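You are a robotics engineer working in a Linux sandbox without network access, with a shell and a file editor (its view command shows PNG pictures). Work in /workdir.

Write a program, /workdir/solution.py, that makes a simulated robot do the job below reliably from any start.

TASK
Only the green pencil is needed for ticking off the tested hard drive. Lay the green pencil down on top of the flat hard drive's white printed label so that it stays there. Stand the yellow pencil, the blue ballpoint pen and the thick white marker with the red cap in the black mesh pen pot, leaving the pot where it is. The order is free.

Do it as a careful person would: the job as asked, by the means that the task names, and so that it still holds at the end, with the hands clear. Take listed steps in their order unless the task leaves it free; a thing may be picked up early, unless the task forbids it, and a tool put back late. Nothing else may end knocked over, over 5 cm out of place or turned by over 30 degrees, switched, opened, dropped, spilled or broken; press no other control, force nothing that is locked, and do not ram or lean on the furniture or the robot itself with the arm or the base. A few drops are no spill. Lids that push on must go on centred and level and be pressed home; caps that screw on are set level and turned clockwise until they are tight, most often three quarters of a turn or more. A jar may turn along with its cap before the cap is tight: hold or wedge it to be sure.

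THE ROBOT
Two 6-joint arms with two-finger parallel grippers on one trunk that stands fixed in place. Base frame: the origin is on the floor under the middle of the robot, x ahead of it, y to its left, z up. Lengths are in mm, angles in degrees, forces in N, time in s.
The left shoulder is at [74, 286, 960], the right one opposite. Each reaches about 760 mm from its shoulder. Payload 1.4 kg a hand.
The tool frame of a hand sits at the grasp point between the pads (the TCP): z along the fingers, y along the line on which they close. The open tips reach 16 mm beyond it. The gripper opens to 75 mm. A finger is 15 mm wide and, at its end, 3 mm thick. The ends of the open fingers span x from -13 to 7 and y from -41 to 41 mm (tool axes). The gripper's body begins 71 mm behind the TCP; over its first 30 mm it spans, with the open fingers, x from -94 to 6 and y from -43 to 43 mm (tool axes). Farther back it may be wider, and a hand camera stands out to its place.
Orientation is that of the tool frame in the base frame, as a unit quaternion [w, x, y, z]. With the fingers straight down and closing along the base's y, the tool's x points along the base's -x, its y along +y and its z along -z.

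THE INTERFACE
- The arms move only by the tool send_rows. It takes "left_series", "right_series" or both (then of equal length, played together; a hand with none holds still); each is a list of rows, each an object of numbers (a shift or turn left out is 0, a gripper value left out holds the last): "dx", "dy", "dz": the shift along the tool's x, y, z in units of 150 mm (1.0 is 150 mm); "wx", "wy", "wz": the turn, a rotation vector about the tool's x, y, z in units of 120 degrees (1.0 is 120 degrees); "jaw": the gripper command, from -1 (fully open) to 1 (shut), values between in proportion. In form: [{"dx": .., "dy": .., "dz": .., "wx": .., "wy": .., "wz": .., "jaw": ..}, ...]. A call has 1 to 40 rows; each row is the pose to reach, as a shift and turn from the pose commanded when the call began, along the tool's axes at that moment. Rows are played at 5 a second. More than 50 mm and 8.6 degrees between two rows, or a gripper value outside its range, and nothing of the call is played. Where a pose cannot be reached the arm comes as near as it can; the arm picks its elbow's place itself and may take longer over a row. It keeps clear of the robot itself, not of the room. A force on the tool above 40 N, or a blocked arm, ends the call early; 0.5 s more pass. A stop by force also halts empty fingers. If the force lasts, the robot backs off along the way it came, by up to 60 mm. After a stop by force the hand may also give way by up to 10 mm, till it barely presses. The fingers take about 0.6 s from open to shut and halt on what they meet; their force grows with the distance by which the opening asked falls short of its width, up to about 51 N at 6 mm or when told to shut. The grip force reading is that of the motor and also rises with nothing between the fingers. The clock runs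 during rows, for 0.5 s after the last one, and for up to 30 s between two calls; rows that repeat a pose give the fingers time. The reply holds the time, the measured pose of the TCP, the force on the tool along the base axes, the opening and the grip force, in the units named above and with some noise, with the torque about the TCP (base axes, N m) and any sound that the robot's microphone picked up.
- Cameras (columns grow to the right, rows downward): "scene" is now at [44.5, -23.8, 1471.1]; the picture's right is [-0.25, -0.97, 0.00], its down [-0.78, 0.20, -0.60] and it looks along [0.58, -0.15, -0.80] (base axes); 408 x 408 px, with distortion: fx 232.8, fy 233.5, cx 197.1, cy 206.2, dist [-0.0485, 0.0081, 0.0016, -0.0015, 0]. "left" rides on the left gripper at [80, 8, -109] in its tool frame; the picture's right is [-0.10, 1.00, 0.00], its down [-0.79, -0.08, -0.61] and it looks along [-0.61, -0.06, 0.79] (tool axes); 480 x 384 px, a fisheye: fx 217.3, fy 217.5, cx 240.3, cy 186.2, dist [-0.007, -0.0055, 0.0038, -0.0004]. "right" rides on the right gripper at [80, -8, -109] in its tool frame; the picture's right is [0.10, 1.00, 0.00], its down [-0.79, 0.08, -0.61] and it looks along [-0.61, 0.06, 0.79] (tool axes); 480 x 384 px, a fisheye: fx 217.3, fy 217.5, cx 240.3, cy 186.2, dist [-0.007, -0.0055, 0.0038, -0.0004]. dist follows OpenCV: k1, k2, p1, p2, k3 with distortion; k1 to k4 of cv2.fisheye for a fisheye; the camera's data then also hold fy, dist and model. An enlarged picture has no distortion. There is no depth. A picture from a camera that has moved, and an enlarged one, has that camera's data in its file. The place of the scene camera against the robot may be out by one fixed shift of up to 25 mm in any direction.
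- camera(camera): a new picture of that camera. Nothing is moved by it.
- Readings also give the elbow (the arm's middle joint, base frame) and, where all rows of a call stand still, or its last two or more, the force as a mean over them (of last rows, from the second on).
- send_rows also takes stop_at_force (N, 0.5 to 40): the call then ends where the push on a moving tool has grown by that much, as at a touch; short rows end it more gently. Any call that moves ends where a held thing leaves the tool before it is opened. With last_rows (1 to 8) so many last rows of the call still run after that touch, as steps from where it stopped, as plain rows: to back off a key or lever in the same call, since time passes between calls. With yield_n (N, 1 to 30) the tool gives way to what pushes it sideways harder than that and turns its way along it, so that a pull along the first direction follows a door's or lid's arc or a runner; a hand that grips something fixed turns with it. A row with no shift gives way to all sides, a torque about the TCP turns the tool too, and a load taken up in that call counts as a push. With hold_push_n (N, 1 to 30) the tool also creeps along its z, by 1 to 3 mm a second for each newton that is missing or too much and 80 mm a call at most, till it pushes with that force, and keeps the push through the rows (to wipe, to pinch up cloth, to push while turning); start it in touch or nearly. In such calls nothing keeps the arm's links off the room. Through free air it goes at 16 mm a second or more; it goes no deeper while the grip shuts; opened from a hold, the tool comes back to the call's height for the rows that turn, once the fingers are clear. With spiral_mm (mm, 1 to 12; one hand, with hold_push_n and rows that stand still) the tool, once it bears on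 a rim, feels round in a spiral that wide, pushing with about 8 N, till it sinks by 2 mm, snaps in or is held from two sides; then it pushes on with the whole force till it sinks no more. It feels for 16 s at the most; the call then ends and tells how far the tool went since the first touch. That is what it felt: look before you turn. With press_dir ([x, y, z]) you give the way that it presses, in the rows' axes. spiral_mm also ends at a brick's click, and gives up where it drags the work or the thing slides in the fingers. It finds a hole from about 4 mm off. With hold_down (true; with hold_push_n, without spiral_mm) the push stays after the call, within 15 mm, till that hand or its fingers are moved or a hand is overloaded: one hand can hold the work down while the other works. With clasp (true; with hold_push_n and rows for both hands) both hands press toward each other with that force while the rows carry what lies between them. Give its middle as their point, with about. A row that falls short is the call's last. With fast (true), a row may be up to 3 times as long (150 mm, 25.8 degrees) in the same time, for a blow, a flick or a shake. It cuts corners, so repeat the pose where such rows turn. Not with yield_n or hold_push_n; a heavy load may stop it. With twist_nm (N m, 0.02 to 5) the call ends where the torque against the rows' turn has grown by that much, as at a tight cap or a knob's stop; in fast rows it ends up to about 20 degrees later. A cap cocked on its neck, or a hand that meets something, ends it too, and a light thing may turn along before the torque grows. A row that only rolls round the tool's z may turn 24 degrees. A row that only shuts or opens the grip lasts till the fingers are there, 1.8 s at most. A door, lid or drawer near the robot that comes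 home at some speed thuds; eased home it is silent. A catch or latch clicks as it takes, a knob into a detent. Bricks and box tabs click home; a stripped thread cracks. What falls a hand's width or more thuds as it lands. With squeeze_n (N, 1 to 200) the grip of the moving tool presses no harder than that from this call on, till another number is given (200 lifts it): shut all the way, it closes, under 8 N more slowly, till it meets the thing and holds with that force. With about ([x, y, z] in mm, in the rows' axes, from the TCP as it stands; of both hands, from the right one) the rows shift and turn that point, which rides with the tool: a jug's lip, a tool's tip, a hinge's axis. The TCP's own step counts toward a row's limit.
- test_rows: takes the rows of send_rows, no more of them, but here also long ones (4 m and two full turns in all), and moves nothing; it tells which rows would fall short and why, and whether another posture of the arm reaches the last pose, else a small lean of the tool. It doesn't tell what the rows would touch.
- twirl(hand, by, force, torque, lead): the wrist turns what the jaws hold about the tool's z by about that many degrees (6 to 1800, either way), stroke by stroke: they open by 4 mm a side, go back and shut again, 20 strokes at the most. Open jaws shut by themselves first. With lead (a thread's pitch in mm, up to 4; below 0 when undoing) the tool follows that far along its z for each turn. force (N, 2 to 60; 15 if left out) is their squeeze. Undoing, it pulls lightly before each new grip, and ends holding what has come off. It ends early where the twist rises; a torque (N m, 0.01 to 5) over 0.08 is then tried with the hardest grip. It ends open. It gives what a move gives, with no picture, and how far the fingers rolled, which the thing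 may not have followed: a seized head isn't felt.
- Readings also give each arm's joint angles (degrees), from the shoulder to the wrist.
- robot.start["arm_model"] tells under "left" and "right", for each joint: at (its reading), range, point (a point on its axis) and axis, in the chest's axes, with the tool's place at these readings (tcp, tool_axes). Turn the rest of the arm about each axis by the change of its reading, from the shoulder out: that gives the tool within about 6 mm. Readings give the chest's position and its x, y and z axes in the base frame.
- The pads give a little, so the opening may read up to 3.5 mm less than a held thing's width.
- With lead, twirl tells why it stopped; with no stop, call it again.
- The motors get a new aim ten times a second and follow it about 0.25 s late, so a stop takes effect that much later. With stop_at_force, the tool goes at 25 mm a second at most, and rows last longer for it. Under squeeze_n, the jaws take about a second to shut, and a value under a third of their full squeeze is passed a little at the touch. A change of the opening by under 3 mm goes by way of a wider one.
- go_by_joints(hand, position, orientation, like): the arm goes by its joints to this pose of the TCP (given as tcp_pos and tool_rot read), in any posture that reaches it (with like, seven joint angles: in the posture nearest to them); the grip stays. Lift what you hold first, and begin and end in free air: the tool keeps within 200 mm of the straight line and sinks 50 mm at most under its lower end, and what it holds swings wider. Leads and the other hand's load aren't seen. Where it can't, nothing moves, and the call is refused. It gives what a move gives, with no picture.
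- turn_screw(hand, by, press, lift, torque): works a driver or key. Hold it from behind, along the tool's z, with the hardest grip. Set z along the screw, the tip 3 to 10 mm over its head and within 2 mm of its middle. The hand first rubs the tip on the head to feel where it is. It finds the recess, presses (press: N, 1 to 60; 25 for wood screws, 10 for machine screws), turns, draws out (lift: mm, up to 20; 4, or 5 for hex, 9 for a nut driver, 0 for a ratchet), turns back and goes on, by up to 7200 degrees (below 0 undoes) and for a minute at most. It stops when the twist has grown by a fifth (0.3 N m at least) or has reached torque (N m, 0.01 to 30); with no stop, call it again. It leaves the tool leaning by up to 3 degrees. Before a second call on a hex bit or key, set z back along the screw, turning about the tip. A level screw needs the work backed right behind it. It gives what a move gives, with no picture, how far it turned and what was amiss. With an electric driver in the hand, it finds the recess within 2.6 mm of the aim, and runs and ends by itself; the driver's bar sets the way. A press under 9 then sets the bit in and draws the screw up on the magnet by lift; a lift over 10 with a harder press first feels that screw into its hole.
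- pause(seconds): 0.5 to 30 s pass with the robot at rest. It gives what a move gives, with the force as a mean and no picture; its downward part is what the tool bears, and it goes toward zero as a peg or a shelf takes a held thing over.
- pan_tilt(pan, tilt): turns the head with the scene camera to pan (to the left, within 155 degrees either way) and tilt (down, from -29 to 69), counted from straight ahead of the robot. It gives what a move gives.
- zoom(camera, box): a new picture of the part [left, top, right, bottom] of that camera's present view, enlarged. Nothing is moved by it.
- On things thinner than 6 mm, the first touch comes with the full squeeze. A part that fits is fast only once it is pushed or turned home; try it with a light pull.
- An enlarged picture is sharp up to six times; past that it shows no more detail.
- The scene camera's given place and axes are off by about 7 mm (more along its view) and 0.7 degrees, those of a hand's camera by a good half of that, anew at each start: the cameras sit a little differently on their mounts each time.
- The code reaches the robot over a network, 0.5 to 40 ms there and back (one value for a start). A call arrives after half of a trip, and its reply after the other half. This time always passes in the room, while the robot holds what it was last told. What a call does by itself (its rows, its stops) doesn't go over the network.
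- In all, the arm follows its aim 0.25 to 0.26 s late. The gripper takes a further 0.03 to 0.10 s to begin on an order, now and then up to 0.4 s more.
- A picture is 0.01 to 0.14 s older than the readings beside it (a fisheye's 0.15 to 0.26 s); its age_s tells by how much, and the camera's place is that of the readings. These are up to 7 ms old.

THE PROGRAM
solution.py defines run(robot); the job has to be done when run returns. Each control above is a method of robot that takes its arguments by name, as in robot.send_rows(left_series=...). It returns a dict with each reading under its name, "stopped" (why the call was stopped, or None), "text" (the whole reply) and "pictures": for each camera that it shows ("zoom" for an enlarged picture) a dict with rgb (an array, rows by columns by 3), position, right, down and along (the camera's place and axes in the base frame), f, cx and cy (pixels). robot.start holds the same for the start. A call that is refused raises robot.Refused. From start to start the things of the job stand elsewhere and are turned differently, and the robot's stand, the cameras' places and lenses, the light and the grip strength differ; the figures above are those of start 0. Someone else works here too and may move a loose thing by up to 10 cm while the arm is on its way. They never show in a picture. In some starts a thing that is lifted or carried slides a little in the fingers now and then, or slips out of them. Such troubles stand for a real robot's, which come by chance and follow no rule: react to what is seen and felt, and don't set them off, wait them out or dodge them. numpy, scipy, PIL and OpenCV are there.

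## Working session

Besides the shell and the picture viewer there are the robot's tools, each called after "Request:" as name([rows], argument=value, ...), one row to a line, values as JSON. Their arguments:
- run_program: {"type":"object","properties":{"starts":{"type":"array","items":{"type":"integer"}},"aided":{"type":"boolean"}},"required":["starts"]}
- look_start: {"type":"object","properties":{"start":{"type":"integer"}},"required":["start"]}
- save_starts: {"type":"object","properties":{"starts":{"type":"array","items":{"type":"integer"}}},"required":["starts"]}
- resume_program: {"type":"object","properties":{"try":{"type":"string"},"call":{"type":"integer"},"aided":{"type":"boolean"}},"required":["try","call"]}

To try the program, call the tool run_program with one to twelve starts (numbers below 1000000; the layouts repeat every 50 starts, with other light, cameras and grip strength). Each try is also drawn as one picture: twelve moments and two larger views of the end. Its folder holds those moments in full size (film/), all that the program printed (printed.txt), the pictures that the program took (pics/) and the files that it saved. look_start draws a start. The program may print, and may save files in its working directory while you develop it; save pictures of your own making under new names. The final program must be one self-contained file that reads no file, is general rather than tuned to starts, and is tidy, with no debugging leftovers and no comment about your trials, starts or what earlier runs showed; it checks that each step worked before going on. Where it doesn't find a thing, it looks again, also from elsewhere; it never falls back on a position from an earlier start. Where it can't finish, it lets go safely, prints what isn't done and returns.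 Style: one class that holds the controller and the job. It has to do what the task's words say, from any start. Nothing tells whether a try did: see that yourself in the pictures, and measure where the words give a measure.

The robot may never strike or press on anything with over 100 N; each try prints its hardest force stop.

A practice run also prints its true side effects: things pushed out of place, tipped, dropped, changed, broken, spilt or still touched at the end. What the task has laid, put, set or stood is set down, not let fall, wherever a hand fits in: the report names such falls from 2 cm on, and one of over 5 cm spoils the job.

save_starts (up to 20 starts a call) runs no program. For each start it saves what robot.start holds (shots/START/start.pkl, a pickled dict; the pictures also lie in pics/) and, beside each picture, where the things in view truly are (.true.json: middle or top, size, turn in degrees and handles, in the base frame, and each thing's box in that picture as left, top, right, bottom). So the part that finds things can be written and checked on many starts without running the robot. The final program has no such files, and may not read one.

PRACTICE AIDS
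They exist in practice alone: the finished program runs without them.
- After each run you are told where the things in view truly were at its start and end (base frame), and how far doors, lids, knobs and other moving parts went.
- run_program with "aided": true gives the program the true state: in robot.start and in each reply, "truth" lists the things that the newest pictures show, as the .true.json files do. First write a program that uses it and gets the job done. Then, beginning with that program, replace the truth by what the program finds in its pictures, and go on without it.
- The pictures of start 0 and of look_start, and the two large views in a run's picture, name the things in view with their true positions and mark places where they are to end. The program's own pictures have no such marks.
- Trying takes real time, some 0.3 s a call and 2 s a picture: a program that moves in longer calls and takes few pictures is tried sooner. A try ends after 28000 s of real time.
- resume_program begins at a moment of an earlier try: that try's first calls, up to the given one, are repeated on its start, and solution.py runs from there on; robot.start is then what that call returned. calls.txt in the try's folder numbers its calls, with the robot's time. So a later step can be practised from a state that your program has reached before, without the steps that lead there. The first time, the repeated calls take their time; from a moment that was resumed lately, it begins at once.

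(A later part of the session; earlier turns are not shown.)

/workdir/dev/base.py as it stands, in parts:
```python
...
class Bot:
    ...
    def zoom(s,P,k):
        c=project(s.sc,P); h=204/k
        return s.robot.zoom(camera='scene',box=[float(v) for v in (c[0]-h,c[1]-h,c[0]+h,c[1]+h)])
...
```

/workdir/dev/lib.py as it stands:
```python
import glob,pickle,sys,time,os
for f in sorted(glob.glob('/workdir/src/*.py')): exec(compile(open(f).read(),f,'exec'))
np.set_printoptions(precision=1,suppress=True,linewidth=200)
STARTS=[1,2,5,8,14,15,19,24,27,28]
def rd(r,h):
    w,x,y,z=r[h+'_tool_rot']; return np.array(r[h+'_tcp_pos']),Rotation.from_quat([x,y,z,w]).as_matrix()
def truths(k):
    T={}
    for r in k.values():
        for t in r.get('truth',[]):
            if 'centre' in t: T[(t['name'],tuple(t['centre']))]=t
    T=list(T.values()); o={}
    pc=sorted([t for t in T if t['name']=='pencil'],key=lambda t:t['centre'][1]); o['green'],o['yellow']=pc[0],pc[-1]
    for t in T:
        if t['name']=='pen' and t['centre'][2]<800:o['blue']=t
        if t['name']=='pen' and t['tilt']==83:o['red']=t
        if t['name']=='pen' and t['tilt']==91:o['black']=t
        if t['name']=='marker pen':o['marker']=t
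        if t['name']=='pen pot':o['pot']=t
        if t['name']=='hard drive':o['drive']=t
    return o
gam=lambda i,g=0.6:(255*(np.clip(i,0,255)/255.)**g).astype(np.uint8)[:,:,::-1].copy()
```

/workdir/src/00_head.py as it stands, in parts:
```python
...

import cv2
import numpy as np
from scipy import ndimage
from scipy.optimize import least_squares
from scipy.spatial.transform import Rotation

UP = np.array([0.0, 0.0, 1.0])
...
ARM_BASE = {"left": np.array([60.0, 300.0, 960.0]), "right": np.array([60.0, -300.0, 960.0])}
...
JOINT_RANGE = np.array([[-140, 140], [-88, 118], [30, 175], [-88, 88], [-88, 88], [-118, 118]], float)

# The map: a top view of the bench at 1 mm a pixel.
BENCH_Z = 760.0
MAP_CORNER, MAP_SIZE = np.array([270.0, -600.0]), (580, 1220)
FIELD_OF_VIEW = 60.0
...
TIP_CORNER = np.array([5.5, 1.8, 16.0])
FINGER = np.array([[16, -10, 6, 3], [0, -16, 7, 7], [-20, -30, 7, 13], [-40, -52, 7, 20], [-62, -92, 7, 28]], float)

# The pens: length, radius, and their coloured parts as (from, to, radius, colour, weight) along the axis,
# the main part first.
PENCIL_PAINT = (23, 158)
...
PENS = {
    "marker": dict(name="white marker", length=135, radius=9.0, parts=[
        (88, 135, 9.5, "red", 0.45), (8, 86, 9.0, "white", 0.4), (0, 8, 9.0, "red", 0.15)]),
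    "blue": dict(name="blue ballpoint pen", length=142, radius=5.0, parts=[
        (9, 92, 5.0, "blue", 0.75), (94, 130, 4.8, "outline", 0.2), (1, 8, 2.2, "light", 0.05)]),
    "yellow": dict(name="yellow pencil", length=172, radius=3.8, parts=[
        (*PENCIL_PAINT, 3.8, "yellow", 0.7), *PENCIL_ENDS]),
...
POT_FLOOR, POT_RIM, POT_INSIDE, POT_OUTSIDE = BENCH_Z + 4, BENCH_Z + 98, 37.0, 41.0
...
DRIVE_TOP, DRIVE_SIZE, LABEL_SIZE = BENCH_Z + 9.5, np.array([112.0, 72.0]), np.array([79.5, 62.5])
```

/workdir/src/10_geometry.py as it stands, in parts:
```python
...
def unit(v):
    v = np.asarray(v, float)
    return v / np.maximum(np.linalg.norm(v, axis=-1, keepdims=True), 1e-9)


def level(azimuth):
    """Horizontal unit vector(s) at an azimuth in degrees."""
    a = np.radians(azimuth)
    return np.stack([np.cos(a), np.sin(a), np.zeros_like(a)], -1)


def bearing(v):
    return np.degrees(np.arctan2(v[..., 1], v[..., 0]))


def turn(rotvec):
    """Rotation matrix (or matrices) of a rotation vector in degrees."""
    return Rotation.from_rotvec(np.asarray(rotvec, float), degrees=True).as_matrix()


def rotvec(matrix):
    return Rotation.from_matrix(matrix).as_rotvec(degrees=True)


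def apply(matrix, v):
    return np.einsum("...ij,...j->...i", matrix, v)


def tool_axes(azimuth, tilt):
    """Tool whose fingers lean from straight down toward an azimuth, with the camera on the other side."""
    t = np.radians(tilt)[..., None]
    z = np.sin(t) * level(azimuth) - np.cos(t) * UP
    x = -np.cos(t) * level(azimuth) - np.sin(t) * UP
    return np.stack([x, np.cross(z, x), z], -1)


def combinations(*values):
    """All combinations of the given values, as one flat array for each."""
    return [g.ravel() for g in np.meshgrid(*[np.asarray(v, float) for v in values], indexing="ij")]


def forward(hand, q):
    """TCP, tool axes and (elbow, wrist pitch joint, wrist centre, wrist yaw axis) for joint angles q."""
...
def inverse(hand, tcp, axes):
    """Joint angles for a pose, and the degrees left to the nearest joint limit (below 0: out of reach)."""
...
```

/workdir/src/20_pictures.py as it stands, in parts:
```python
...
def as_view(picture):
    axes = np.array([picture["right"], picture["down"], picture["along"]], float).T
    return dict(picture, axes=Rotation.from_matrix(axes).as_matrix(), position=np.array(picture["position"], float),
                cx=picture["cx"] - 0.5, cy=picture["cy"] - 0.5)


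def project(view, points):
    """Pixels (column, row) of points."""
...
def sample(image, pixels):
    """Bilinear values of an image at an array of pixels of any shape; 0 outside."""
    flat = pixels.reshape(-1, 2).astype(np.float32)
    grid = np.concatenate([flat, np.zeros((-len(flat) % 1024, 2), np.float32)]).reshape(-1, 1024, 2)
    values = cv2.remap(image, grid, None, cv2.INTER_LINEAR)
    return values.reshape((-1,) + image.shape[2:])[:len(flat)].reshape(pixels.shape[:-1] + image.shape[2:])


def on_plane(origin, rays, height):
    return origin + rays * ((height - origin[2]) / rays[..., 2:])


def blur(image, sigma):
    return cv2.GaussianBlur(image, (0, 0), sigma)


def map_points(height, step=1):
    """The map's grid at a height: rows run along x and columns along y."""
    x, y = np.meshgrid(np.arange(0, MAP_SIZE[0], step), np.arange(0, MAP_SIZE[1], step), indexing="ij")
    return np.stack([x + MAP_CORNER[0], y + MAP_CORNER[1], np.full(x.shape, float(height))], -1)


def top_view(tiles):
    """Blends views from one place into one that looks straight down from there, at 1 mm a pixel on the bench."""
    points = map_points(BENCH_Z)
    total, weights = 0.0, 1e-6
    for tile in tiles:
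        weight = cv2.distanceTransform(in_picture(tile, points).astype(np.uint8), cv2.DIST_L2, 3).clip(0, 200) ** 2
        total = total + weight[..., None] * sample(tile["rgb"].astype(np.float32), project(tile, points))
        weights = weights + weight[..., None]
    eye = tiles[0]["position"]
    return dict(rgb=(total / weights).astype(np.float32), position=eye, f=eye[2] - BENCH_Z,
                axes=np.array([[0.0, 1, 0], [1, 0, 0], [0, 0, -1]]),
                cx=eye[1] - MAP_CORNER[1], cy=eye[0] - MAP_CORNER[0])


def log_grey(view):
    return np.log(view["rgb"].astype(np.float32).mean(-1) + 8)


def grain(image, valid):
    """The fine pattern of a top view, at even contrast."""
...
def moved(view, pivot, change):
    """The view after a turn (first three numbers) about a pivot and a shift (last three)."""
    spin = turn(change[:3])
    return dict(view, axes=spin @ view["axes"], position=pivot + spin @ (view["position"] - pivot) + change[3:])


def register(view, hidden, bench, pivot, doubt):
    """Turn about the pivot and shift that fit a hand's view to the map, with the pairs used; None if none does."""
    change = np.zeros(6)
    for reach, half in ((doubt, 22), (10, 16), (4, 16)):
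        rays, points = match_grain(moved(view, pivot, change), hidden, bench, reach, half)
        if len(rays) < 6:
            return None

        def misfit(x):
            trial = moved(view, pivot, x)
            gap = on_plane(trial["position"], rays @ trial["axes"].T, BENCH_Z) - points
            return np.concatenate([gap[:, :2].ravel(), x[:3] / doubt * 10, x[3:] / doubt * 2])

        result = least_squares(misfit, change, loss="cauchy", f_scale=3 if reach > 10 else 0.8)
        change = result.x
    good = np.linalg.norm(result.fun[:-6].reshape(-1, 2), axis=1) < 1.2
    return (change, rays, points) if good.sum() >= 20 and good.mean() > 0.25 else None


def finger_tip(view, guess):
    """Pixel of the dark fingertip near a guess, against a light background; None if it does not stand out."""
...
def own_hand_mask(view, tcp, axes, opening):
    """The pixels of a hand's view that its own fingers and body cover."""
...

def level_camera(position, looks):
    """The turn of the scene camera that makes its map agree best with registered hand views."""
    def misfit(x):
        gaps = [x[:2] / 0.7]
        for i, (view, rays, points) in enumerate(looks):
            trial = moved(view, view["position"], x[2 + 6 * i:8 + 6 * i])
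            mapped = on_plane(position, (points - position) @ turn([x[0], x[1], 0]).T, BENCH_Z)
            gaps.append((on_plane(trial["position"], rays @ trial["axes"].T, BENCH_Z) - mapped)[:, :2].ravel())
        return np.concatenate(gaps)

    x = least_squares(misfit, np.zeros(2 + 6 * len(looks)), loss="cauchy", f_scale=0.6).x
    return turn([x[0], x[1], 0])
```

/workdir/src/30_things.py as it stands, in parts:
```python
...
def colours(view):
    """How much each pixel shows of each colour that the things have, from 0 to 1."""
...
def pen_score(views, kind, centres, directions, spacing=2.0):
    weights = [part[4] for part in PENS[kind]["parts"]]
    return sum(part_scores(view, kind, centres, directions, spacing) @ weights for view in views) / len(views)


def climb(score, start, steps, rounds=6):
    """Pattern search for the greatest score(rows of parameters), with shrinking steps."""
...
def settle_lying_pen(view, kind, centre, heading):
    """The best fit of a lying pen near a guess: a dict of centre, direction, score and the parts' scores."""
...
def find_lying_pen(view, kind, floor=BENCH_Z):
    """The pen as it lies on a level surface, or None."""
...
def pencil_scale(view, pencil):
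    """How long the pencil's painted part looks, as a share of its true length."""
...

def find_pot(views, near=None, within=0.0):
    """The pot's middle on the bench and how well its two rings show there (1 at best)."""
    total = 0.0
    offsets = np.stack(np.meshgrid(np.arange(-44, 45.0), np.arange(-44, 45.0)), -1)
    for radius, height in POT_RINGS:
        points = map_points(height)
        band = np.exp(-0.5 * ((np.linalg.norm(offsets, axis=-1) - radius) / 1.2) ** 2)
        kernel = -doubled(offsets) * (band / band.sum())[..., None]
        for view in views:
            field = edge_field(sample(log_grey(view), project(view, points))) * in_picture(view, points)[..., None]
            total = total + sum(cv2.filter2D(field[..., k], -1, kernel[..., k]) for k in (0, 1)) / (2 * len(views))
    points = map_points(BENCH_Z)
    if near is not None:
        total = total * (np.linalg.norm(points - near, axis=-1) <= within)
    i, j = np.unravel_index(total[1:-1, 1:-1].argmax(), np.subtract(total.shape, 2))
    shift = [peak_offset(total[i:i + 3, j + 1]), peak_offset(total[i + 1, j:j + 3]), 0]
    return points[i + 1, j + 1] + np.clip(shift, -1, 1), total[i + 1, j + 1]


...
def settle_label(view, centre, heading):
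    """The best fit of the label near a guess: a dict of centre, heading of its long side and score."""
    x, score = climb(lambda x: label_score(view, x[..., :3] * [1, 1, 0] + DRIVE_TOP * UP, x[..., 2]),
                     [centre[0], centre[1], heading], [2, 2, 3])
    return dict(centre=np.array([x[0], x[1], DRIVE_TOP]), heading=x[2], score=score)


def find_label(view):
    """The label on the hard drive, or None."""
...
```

Request:
run_program(starts=[0], aided=true)

```text
start 0: the program ran to its end; ended at 36 s after 34 calls; force stops 0; side effects: none; picture: runs/008_start0/film.png
truly, at the start (base frame, mm): pencil middle [415.0, -151.0, 764.0], turned 88.0 degrees; hard drive middle [597.0, -298.0, 764.0], turned 80.0 degrees; pencil middle [433.0, 26.0, 764.0], turned -63.0 degrees; pot of pens top [571.0, 38.0, 764.0], turned 174.0 degrees; pen middle [505.0, -141.0, 765.0], turned 154.0 degrees; marker pen middle [580.0, 158.0, 769.0], turned 16.0 degrees; pen middle [558.0, 64.0, 835.0], turned -66.0 degrees; pen middle [582.0, 12.0, 835.0], turned 110.0 degrees; pen pot middle [571.0, 38.0, 809.0], turned 174.0 degrees; rechargeable cell middle [716.0, -136.0, 767.0], turned -82.0 degrees; rechargeable cell middle [728.0, -169.0, 767.0], turned -113.0 degrees
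truly, at the end (base frame, mm): pencil middle [415.0, -151.0, 764.0], turned 88.0 degrees; hard drive middle [597.0, -298.0, 764.0], turned 80.0 degrees; pencil middle [433.0, 26.0, 764.0], turned -63.0 degrees; pot of pens top [571.0, 38.0, 764.0], turned 174.0 degrees; pen middle [505.0, -141.0, 765.0], turned 154.0 degrees; marker pen middle [580.0, 158.0, 769.0], turned 16.0 degrees; cleaning swab middle [685.0, 412.0, 763.0], turned -87.0 degrees; green circuit board middle [716.0, 298.0, 765.0], turned -71.0 degrees; flux remover beaker middle [785.0, 402.0, 823.0], turned -90.0 degrees; cracked phone middle [738.0, 575.0, 764.0], turned -6.0 degrees; memory module middle [696.0, 162.0, 765.0], turned -90.0 degrees; antistatic tray middle [715.0, 160.0, 767.0], turned -90.0 degrees; pen middle [558.0, 64.0, 835.0], turned -66.0 degrees; memory module middle [734.0, 156.0, 765.0], turned -90.0 degrees; alcohol tin lid middle [810.0, 265.0, 785.0], turned -90.0 degrees; alcohol pad tin middle [810.0, 265.0, 771.0], turned -90.0 degrees
truly, parts that move: warming plate dial turns from -90 (shut) to 90 (open) degrees: -90 at the start, -90 to -90 on the way, -90 at the end
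3.] off [-2.1  0.8 -7.6] [-0.   0.9 -0.1] z 805.4 F [3.5, 1.6, -1.7] 
[0. 0. 3.] off [-2.4  0.5 -7.9] [-0.   0.9 -0.1] z 808.1 F [1.4, -0.2, -1.8] 
[0. 0. 3.] off [-3.8  0.9 -8.6] [-0.  1.  0.] z 810.4 F [1.3, 0.1, -2.1] 
[  0.   0. -10.] off [-0.2  1.4 -0.9] [ 0.1  0.2 -0.1] z 808.1 F [1.9, 1.3, -0.4] 
[  0.   0. -10.] off [1.6 2.8 5.4] [ 0.3 -0.6  0. ] z 804.4 F [3.0, 1.6, 1.9] 
[ 0.  0. -4.] off [2.  1.7 6.2] [ 0.3 -0.5 -0.1] z 801.2 F [-1.1, 0.5, 1.7] 
[ 0.  0. -4.] off [2.8 1.9 6.8] [ 0.3 -0.7 -0.1] z 797.8 F [-0.5, -0.5, 1.7] 
[ 0.  0. -4.] off [2.9 1.9 7.5] [ 0.3 -0.7 -0.1] z 794.5 F [-0.4, 1.0, 1.6] 
[ 0.  0. -4.] off [3.3 2.2 7.2] [ 0.3 -0.7 -0.1] z 790.2 F [0.0, 0.1, 1.5] 
[ 0.  0. -4.] off [2.3 2.3 7.2] [ 0.3 -0.6 -0.1] z 786.2 F [-1.2, -0.1, 1.7] 
[ 0.  0. -4.] off [2.5 1.8 7.4] [ 0.3 -0.6 -0.1] z 782.4 F [4.8, 2.1, 0.1] 
[ 0.  0. -4.] off [2.8 1.8 8. ] [ 0.3 -0.7 -0.1] z 779.0 F [-0.2, -0.1, 1.0] 
[ 0.  0. -4.] off [ 2.7  2.2 11.4] [ 0.3 -0.7 -0.1] z 778.4 F [3.2, 0.7, 4.1] 
[ 0.  0. 50.] off [-4.3 -0.1 -8.2] [-0.1  1.1  0. ] z 808.8 F [-0.5, -0.6, -2.8] 
goj [0.9 2.  6.6] [ 0.3 -0.6 -0.1] 28.3
[  0.   0. -35.] off [ 0.   1.6 38.8] [ 0.2 -0.1 -0.1] z 798.8 F [-0.9, -0.7, 0.3] stopped in row 3 (left hand): the force on the tool changed by as much as was asked; the commanded pose now lies on the row's line, as far along as the tool got
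t: 29.3
left_tcp_pos: [490.0, 401.6, 798.8]
left_tool_rot: [0.088, -0.086, 0.992, 0.009]
left_force: [-0.9, -0.7, 0.3]
left_wrist_torque: [-0.01, 0.0, -0.01]
left_gripper_width: 26.0
left_grip_force: 0.0
left_joint angles: [-13.1, 46.3, 0.0, 80.7, 42.9, 89.7, -3.1]
left_elbow: [265.0, 348.1, 1141.8]
right_tcp_pos: [330.3, -213.2, 955.0]
right_tool_rot: [-0.004, 0.001, 1.0, 0.002]
right_force: [-0.
goj [-4.1  0.6 -6.8] [-0.1  1.1  0. ] 30.1
goj [4.7 2.5 9.1] [ 0.4 -1.  -0.1] 30.8
[0. 0. 0.] off [  3.    2.3 -12.1] [ 0.3 -0.7 -0.1] z 777.9 F [-1.5, -0.6, 5.4] 
t: 33.1
left_tcp_pos: [493.0, 402.3, 777.9]
left_tool_rot: [0.093, -0.086, 0.992, 0.01]
left_force: [-1.5, -0.6, 5.4]
left_mean force: [-1.3, 0.05, 3.79]
left_wrist_torque: [-0.05, 0.15, 0.0]
left_gripper_width: 26.0
left_grip_force: 0.2
left_joint angles: [-13.1, 48.5, 0.0, 81.8, 39.0, 89.6, -3.2]
left_elbow: [272.0, 349.2, 1135.1]
right_tcp_pos: [330.3, -213.2, 955.0]
right_tool_rot: [-0.004, 0.
[0. 0. 0.] off [  3.    2.2 -12. ] [ 0.3 -0.7 -0.1] z 778.0 F [-1.3, -0.2, 4.6] 
[ 0.  0. 30.] off [ -5.8   0.1 -35.3] [-0.2  1.6  0. ] z 784.7 F [0.4, -0.3, -1.8]
```

```bash
cd /workdir && head -16 runs/008_start0/printed.txt; cat runs/008_start0/calls.txt | head -8
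```

```text
goj [0.4 2.6 5.1] [ 0.2 -0.9  0.3] 1.4
goj [2.2 1.4 5.2] [ 0.3 -0.5  0.2] 2.2
[  0.   0. -40.] off [1.4 2.2 6.9] [ 0.3 -0.7  0.2] z 816.9 F [-0.5, 0.7, 2.2] 
[0. 0. 0.] off [1.3 2.1 6.8] [ 0.3 -0.7  0.2] z 816.8 F [0.7, 0.0, 1.8] 
[3. 0. 0.] off [-1.7  2.1  2.3] [ 0.2 -0.1  0.2] z 812.3 F [-5.6, -1.3, 0.1] 
[3. 0. 0.] off [-0.1  2.4  4.2] [ 0.3 -0.5  0.2] z 814.2 F [-5.6, -1.9, -0.2] 
[-3.  0.  0.] off [0.8 2.2 2.3] [ 0.2 -0.2  0.1] z 812.3 F [0.8, 0.7, -1.1] 
[-3.  0.  0.] off [ 0.3  1.6 -0.6] [0.  0.3 0.1] z 809.4 F [7.9, 1.4, -0.3] 
[-3.  0.  0.] off [-2.7  0.6 -6.2] [-0.1  1.2  0.3] z 803.8 F [5.0, 1.5, -0.5] 
[0. 3. 0.] off [-3.2 -1.4 -6.3] [-0.1  1.2  0.3] z 803.7 F [4.1, 0.7, -2.6] 
[0. 3. 0.] off [-3.3 -3.1 -6.1] [-0.1  1.2  0.1] z 803.9 F [-0.8, -0.8, -2.0] 
[ 0. -3.  0.] off [-3.  -1.1 -6.2] [-0.1  1.1  0. ] z 803.8 F [2.8, 0.5, -1.3] 
[ 0. -3.  0.] off [-2.7  0.5 -5.9] [-0.   1.1 -0.1] z 804.1 F [2.5, 0.8, -1.5] 
[0. 0. 3.] off [-2.1  0.8 -7.6] [-0.   0.9 -0.1] z 805.4 F [3.5, 1.6, -1.7] 
[0. 0. 3.] off [-2.4  0.5 -7.9] [-0.   0.9 -0.1] z 808.1 F [1.4, -0.2, -1.8] 
[0. 0. 3.] off [-3.8  0.9 -8.6] [-0.  1.  0.] z 810.4 F [1.3, 0.1, -2.1] 
1 1.4 s go_by_joints
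2 2.2 s go_by_joints
3 3.7 s send_rows
4 5.5 s send_rows
5 6.4 s send_rows
6 7.3 s send_rows
7 8.2 s send_rows
8 9.2 s send_rows
```

```bash
cd /workdir
python3 - <<'EOF'
s=open('src/20_pictures.py').read()
s=s[:s.index('\n\ndef level_camera')]
open('src/20_pictures.py','w').write(s)
s=open('src/30_things.py').read()
s+='''

def pen_axis(kind, pen, spacing=4.0):
    half = PENS[kind]["length"] / 2
    return pen["centre"] + np.linspace(-half, half, round(2 * half / spacing))[:, None] * pen["direction"]


def find_standing_pen(views, kind, pot, taken):
    """The best fit of a pen that stands in the pot, apart from the pens in taken: centre, direction and score."""
    pen = PENS[kind]
    room = POT_INSIDE - pen["radius"] + 1
    others = cKDTree(np.concatenate([pen_axis(*item) for item in taken.items()] + [np.zeros((1, 3))]))

    def place(x, sign):
        foot = pot + np.insert(x[..., :2], 2, POT_FLOOR - BENCH_Z, -1)
        up = unit(pot + np.insert(x[..., 2:], 2, POT_RIM - BENCH_Z, -1) - foot)
        return foot + up * pen["length"] / 2, sign * up

    def score(x, sign, spacing):
        centres, directions = place(x, sign)
        foot, top = np.linalg.norm(x[..., :2], axis=-1), np.linalg.norm(x[..., 2:], axis=-1)
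        line = centres[..., None, :] + np.linspace(-60, 60, 5)[:, None] * directions[..., None, :]
        overlap = (pen["radius"] + 5 - others.query(line)[0]).clip(0).mean(-1)
        outside = (foot - room - 2).clip(0) + (top - room).clip(0)
        return pen_score(views, kind, centres, directions, spacing) - 0.05 * (overlap + outside) + 0.001 * top

    disc = np.stack(combinations(np.arange(-32, 33, 8), np.arange(-32, 33, 8)), -1)
    disc = disc[np.linalg.norm(disc, axis=1) <= room + 1]
    radius, angle = combinations(np.array([0.3, 0.6, 0.8, 0.98]) * room, np.arange(0, 360, 9))
    tops = radius[:, None] * level(angle)[:, :2]
    starts = np.hstack([np.repeat(disc, len(tops), 0), np.tile(tops, (len(disc), 1))])
    fits = []
    for sign in (-1, 1):
        start = starts[score(starts, sign, 10.0).argmax()]
        x, value = climb(lambda x: score(x, sign, 4.0), start, [4, 4, 2, 2], rounds=4)
        fits.append(dict(centre=place(x, sign)[0], direction=place(x, sign)[1], score=value))
    return max(fits, key=lambda fit: fit["score"])


def find_held_pen(views, kind, pen, grip, axes):
    """The best fit of a pen near where it is taken to be, if it may have shifted or swung about the grip."""
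    def place(x):
        spin = turn(x[..., 3:4] * axes[:, 1] + x[..., 4:5] * np.cross(pen["direction"], axes[:, 1]))
        shift = x[..., :1] * pen["direction"] + x[..., 1:2] * axes[:, 1] + x[..., 2:3] * np.cross(
            pen["direction"], axes[:, 1])
        return grip + shift + apply(spin, pen["centre"] - grip), apply(spin, pen["direction"])

    def score(x, spacing):
        return pen_score(views, kind, *place(x), spacing) - ((x / [120, 80, 80, 250, 40]) ** 2).sum(-1)

    shifts = np.arange(-12, 13, 4)
    starts = np.stack(combinations(np.arange(-16, 17, 8), shifts, shifts, np.arange(-48, 49, 3), [0]), -1)
    x, value = climb(lambda x: score(x, 3.0), starts[score(starts, 12.0).argmax()], [3, 2, 2, 1.5, 1.5], rounds=5)
    return dict(centre=place(x)[0], direction=place(x)[1], score=value, change=x)


def find_front_edge(view):
    """The bench's front edge, as x at y = 0 and its slope: the farthest long straight line before the things."""
    rise = np.abs(np.gradient(blur(sample(log_grey(view), project(view, map_points(BENCH_Z))), 1.0), axis=0))
    x, slope = np.meshgrid(np.arange(300, 500.0), np.linspace(-0.06, 0.06, 41), indexing="ij")
    y = np.arange(-420, 421, 10.0)
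    rows = x[..., None] + slope[..., None] * y - MAP_CORNER[0]
    strength = np.percentile(sample(rise, np.stack([y - MAP_CORNER[1] + 0 * rows, rows], -1)), 25, axis=-1)
    i = np.nonzero(strength.max(1) > 0.6 * strength.max())[0].max()
    return x[i, 0], slope[0, strength[i].argmax()]


def find_clutter(view, known, edge):
    """Points on the outside of whatever may stand where the top view shows neither bare bench nor a known thing."""
    def disc(size):
        return cv2.getStructuringElement(cv2.MORPH_ELLIPSE, (size, size))

    grey = blur(log_grey(view), 1.2)
    sharp = np.hypot(*np.gradient(grey))
    points = map_points(BENCH_Z)
    bench = points[..., 0] > edge[0] + edge[1] * points[..., 1] + 6
    shown = cv2.erode((view["rgb"].max(-1) > 0).astype(np.uint8), disc(9)) > 0
    busy = (sharp > 5.5 * np.median(sharp[bench & shown])) | (colours(view)["vivid"] > 0.5) | ~shown
    spared = np.zeros(grey.shape, np.uint8)
    for outline in known:
        cv2.fillConvexPoly(spared, cv2.convexHull(project(view, outline).astype(np.int32)), 1)
    mask = (busy & bench & (cv2.dilate(spared, disc(19)) == 0)).astype(np.uint8)
    _, labels, stats, _ = cv2.connectedComponentsWithStats(mask)
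    mask &= (stats[:, cv2.CC_STAT_AREA] > 220)[labels]
    mask = ndimage.binary_fill_holes(cv2.morphologyEx(mask, cv2.MORPH_CLOSE, disc(15)))
    mask = cv2.morphologyEx(mask.astype(np.uint8), cv2.MORPH_OPEN, disc(11))
    grid = np.stack([map_points(BENCH_Z + height, 8) for height in range(0, 140, 8)], 2)
    pixels = project(view, grid).clip(0, np.subtract(mask.shape[::-1], 1))
    solid = np.logical_and.accumulate(sample(mask, pixels) > 0, axis=2)
    return grid[solid & ~ndimage.binary_erosion(solid, border_value=1)]
'''
open('src/30_things.py','w').write(s)
h=open('src/00_head.py').read().replace("from scipy.spatial.transform","from scipy.spatial import cKDTree\nfrom scipy.spatial.transform"); open('src/00_head.py','w').write(h)
EOF
cat > dev/t_clutter.py <<'EOF'
exec(open('dev/lib.py').read())
S=pickle.load(open('dev/survey.pkl','rb')); ims=[]
for s in STARTS:
    d=S[s]; tv=d['tv']; e=find_front_edge(tv); A=np.arange(0,360,20.)
    known=[np.concatenate([pen_axis(k,p)+sg*PENS[k]['radius']*np.cross(UP,p['direction']) for sg in(-1,1)]) for k,p in d['F'].items()]
    known.append(np.concatenate([d['pot']+42*level(A)+z*UP for z in(0,146)]))
    L=d['label']; known.append(np.array([L['centre']+a*56*level(L['heading'])+b*36*level(L['heading']+90)-z*UP for a in(-1,1) for b in(-1,1) for z in(0,9)]))
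    t0=time.time(); C=find_clutter(tv,known,e); print(s,np.round(e,3).tolist(),len(C),round(time.time()-t0,2))
    im=gam(tv['rgb'])
    for p in C[np.argsort(C[:,2])]:
        h=(p[2]-760)/136; cv2.circle(im,(int(p[1]+600),int(p[0]-270)),2,(255*(1-h),0,255*h),-1)
    cv2.line(im,(0,int(e[0]-600*e[1]-270)),(1200,int(e[0]+600*e[1]-270)),(0,255,0))
    ims.append(cv2.resize(im[::-1,::-1],None,fx=.55,fy=.55,interpolation=cv2.INTER_AREA))
cv2.imwrite('view/dbg.png',np.vstack([np.hstack(ims[i:i+2]) for i in range(0,8,2)]))
EOF
python3 dev/t_clutter.py
```

```text
1 [398.0, -0.012] 4667 0.28
2 [438.0, -0.018] 4002 0.27
5 [455.0, -0.003] 3896 0.23
8 [412.0, 0.003] 4414 0.23
14 [390.0, 0.003] 4405 0.22
15 [387.0, 0.0] 4414 0.23
19 [351.0, 0.003] 5433 0.22
24 [339.0, 0.006] 5939 0.22
27 [414.0, -0.006] 4893 0.22
28 [465.0, 0.0] 3093 0.23
```

View /workdir/view/dbg.png

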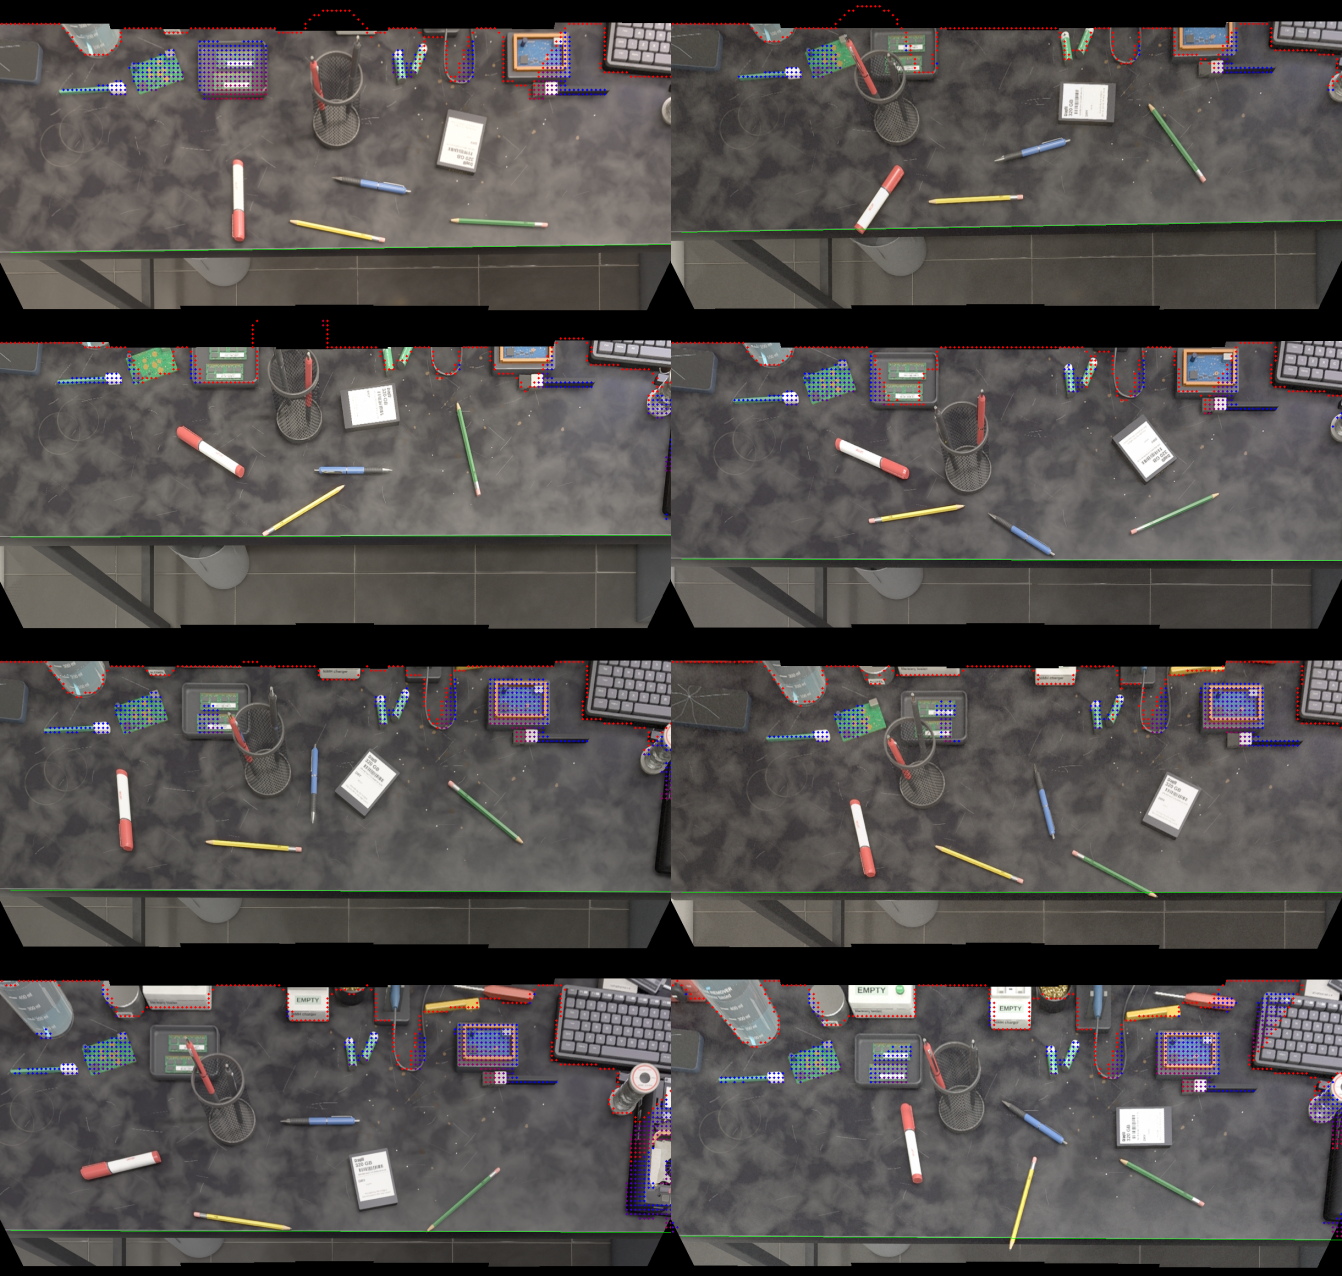

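```bash
cd /workdir && python3 - <<'EOF'
h=open('src/00_head.py').read()
h=h.replace("np.array([270.0, -600.0]), (580, 1220)","np.array([280.0, -600.0]), (650, 1220)")
h=h.replace('''"marker": dict(name="white marker", length=135, radius=9.0, parts''','''"marker": dict(name="white marker", length=135, radius=9.0, grips=(17, 118), parts''')
h=h.replace('length=142, radius=5.0, parts=[\n        (9, 92, 5.0, "blue"','length=142, radius=5.0, grips=(21, 112), parts=[\n        (9, 92, 5.0, "blue"')
h=h.replace('"yellow pencil", length=172, radius=3.8, parts','"yellow pencil", length=172, radius=3.8, grips=(17, 146), parts')
h=h.replace("# The pens: length, radius, and their coloured parts as (from, to, radius, colour, weight) along the axis,\n# the main part first.","# The pens: length, radius, where they are gripped to be stood up, and their coloured parts as\n# (from, to, radius, colour, weight), the main part first. Places count from the rear end.")
h=h.replace('''
# The pens:''','''CAMERA_AT = np.array([80.0, 0.0, -109.0])
FULL_OPENING, SQUEEZE = 75.0, 25.0

# The pens:''',1)
h=h.replace('''
# The map:''','''ARM_BALLS = np.array([45, 35, 42, 35, 35, 35, 45.0])
OTHER = {"left": "right", "right": "left"}

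# The map:''',1)
h+='''
# The job: these go into the pot, the one that is gripped highest last.
FOR_THE_POT = ("blue", "marker", "yellow")
'''
open('src/00_head.py','w').write(h)
EOF
cat > src/40_grips.py <<'EOF'


# ---------------------------------------------------------------- the hand and its grips
# A grip is a dict of hand, kind, cost, and the pen's centre and direction in tool axes.


def hand_balls(opening, grip=None):
    """The hand, with the pen in it, as rows of (x, y, z, radius) in tool axes."""
    balls = [[x, y, -86, 18] for x in (-78, -44, -10) for y in (-28, 0, 28)]
    balls += [[-44, 0, -118, 32], [-44, 0, -145, 32], [15, 0, -125, 14], [48, 0, -120, 14], [*CAMERA_AT, 22]]
    for z in (13, 6, -2, -12, -24, -38, -54):
        low, high, thick = (np.interp(-z, -FINGER[:, 0], FINGER[:, k]) for k in (1, 2, 3))
        balls += [[x, side * (opening + thick) / 2, z, thick / 2]
                  for x in np.linspace(low + thick / 2, high - thick / 2, 3) for side in (-1, 1)]
    if grip is not None:
        balls += [[*point, PENS[grip["kind"]]["radius"]] for point in pen_axis(grip["kind"], grip, 9)]
    return np.array(balls)


def grips(kind, stations):
    """Grips of a lying pen with the fingertips on the ground; stations are (place, end that faces the camera)."""
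    pen = PENS[kind]
    for hand, (station, end), pitch in product(OTHER, stations, (-30, -20, -10, 0, 10, 20, 29, 37)):
        sin, cos = np.sin(np.radians(pitch)), np.cos(np.radians(pitch))
        x = -2 - 5 * np.clip(pitch / 15, -1, 1)
        corner = FINGER[0, 1] if pitch > 0 else FINGER[0, 2]
        point = np.array([x, 0, FINGER[0, 0] - (pen["radius"] - (x - corner) * sin) / cos])
        direction = end * np.array([cos, 0, sin])
        yield dict(hand=hand, kind=kind, point=point, end=end, cost=(pitch / 25) ** 2, direction=direction,
                   centre=point + (pen["length"] / 2 - station) * direction)


def holding_poses(grip, centres, directions, fingers):
    """Tool poses that bring the gripped pen to the given poses, with the fingers pointing the given way."""
    def frame(first, second):
        second = unit(second - (second * first).sum(-1, keepdims=True) * first)
        return np.stack([first, second, np.cross(first, second)], -1)

    axes = frame(directions, fingers) @ frame(grip["direction"], UP).T
    return centres - apply(axes, grip["centre"]), axes


def shortfall(room, wanted, least):
    """A cost that is 0 with the wanted room, 1 with the least, and endless below that."""
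    return np.where(room < least, np.inf, ((wanted - room).clip(0) / (wanted - least)) ** 2)


def distance_to(obstacles, points):
    """Distance from points to the nearest obstacle, given as (tree of points, radius), up to about 100 mm."""
    return np.min([tree.query(points, distance_upper_bound=radius + 100)[0] - radius for tree, radius in obstacles],
                  axis=0).clip(max=100)


def between(start, goal, share):
    """The pose a share of the straight way from one pose to another."""
    return start[0] + share * (goal[0] - start[0]), turn(share * rotvec(goal[1] @ start[1].T)) @ start[1]
EOF
cat > src/50_job.py <<'EOF'


class PenTidier:
    """The controller and the job. Poses are (TCP, tool axes) in the map's frame, unless said to be as read."""

    def __init__(self, robot):
        self.robot, self.now = robot, robot.start
        self.aim = {hand: self.reading(hand) for hand in OTHER}
        self.error = {hand: (np.zeros(3), np.eye(3)) for hand in OTHER}
        self.mount = {hand: np.zeros(3) for hand in OTHER}
        self.held = dict.fromkeys(OTHER)
        self.placed = set()
        self.scene, self.scene_lift, self.map, self.bench, self.edge = None, 0.0, None, None, None
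        self.pot, self.label, self.clutter = None, None, np.zeros((0, 3))
        self.lying, self.standing = {}, {}
        self.shifts = dict.fromkeys(PENS, 0)
        self.random = np.random.default_rng(0)

    # ------------------------------------------------------------ where the arms are

    def reading(self, hand):
        w, x, y, z = self.now[hand + "_tool_rot"]
        return np.array(self.now[hand + "_tcp_pos"], float), Rotation.from_quat([x, y, z, w]).as_matrix()

    def pose(self, hand):
        (tcp, axes), (shift, spin) = self.reading(hand), self.error[hand]
        return tcp + shift, spin @ axes

    def as_read(self, hand, tcp, axes):
        shift, spin = self.error[hand]
        return tcp - shift, spin.T @ axes

    def opening(self, hand):
        return self.now[hand + "_gripper_width"]

    def reach_cost(self, hand, tcp, axes):
        return 4 * shortfall(inverse(hand, *self.as_read(hand, tcp, axes))[1], 12, 2.5)

    def body(self, hand, tcp, axes, balls):
        """Centres and radii of the balls of a hand and its arm."""
        q, _ = inverse(hand, *self.as_read(hand, tcp, axes))
        elbow, knuckle, wrist, yaw_axis = forward(hand, q)[2]
        arm = [wrist, wrist - 45 * yaw_axis] + [knuckle + k * (elbow - knuckle) for k in np.linspace(0, 1, 5)]
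        centres = [tcp[..., None, :] + apply(axes[..., None, :, :], balls[:, :3]),
                   np.stack(arm, -2) + self.error[hand][0]]
        return np.concatenate(centres, -2), np.concatenate([balls[:, 3], ARM_BALLS])

    def obstacles(self, hand, but=None, other_poses=()):
        """What a hand has to keep clear of, apart from one pen; the other arm counts where it is and will be."""
        other = OTHER[hand]
        groups = [(self.clutter, 6.0)]
        for pose in [self.pose(other), *other_poses]:
            centres, radii = self.body(other, *pose, hand_balls(self.opening(other), self.held[other]))
            groups += [(centres[radii < 30], 35.0), (centres[radii >= 30], 60.0)]
        groups += [(pen_axis(kind, pen, 3), PENS[kind]["radius"])
                   for kind, pen in {**self.lying, **self.standing}.items() if kind != but]
        if self.pot is not None:
            angle, height = combinations(np.arange(0, 360, 6), np.arange(0, POT_RIM - BENCH_Z - 1, 6))
            groups.append((self.pot + 39 * level(angle) + height[:, None] * UP, 3.0))
        if self.label is not None:
            groups.append((drive_points(self.label, DRIVE_TOP - 3), 3.0))
        radii = sorted({radius for points, radius in groups if len(points)})
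        return [(cKDTree(np.concatenate([points for points, r in groups if r == radius])), radius) for radius in radii]

    def clearance(self, hand, tcp, axes, balls, obstacles, landing=False):
        """The least gap between the arm and the obstacles or the bench, which the tips and the pen may land on."""
        centres, radii = self.body(hand, tcp, axes, balls)
        height = centres[..., 2] - BENCH_Z + 50 * (landing & (radii < 12))
        return (np.minimum(distance_to(obstacles, centres), height) - radii).min(-1)

    # ------------------------------------------------------------ moving

    def send(self, hand, poses, opening=None, **options):
        """Plays poses as the motors read them."""
        jaw = {} if opening is None else {"jaw": float(1 - 2 * opening / FULL_OPENING)}
        for first in range(0, len(poses), 40):
            tcp, axes = self.aim[hand]
            steps = [np.concatenate([axes.T @ (p - tcp) / 150, rotvec(axes.T @ a) / 120]).tolist()
                     for p, a in poses[first:first + 40]]
            rows = [dict(zip(("dx", "dy", "dz", "wx", "wy", "wz"), step), **jaw) for step in steps]
            self.now = self.robot.send_rows(**{hand + "_series": rows}, **options)
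            if self.now["stopped"]:
                self.aim[hand] = self.reading(hand)
                raise RuntimeError(self.now["stopped"])
            self.aim[hand] = poses[first:first + 40][-1]

    def set_opening(self, hand, opening):
        self.send(hand, [self.aim[hand]] * 3, opening, squeeze_n=SQUEEZE)

    def slide(self, hand, goal, step=12.0):
        """Goes straight to a pose, keeping the lead that the command has over the lagging arm."""
        aim, here, goal = self.aim[hand], self.reading(hand), self.as_read(hand, *goal)
        end = aim[0] + goal[0] - here[0], goal[1] @ here[1].T @ aim[1]
        count = int(max(np.linalg.norm(end[0] - aim[0]) / step, np.linalg.norm(rotvec(end[1] @ aim[1].T)) / 3)) + 1
        self.send(hand, [between(aim, end, min(k / count, 1)) for k in range(1, count + 2)])

    def shift(self, hand, by, step=12.0):
        tcp, axes = self.pose(hand)
        self.slide(hand, (tcp + by, axes), step)

    def route(self, hand, goal):
        """Joint angles along a clear way to a pose: straight in the joints, or by one or two places between."""
        start, end = inverse(hand, *self.aim[hand])[0], inverse(hand, *self.as_read(hand, *goal))[0]
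        balls, obstacles = hand_balls(self.opening(hand), self.held[hand]), self.obstacles(hand)
        shift, spin = self.error[hand]
        for count, spread in ((1, 0), (60, 10), (200, 25)):
            corners = start + np.array([0, 0.3, 0.7, 1])[:, None] * (end - start) + np.zeros((count, 4, 6))
            detour = self.random.normal(0, spread, (count, 1, 6)) + self.random.normal(0, spread / 2, (count, 2, 6))
            corners[:, 1:3] = (corners[:, 1:3] + detour - [0, spread / 2, 0, 0, 0, 0]).clip(*(JOINT_RANGE + [2, -2]).T)
            share = np.linspace(0, 1, 11)[:, None]
            q = (corners[:, :-1, None] * (1 - share) + corners[:, 1:, None] * share).reshape(count, -1, 6)
            tcp, axes, _ = forward(hand, q)
            gaps = self.clearance(hand, tcp + shift, spin @ axes, balls, obstacles)
            from_ends = np.linalg.norm(tcp[:, :, None] - tcp[:1, None, [0, -1]], axis=-1)
            wanted = (gaps[:1, None, [0, -1]] - 3 + from_ends / 4).min(-1).clip(max=35)
            lack = (wanted - gaps).clip(0).max(-1) + (260 - tcp[..., 0]).clip(0).max(-1) * (self.map is not None)
            cost = 10 * lack + np.linalg.norm(np.diff(corners, axis=1), axis=-1).sum(-1)
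            if self.held[hand] is not None:
                cost += 2 * (self.edge[0] + 30 - tcp[..., 0]).clip(0).mean(-1)
            if lack[cost.argmin()] < (12 if spread == 25 else 3):
                return corners[cost.argmin()]
        raise RuntimeError(f"no clear way for the {hand} arm")

    def travel(self, hand, goal, opening=None):
        corners = self.route(hand, goal)
        way = np.concatenate([np.linspace(a, b, 120) for a, b in zip(corners, corners[1:])])
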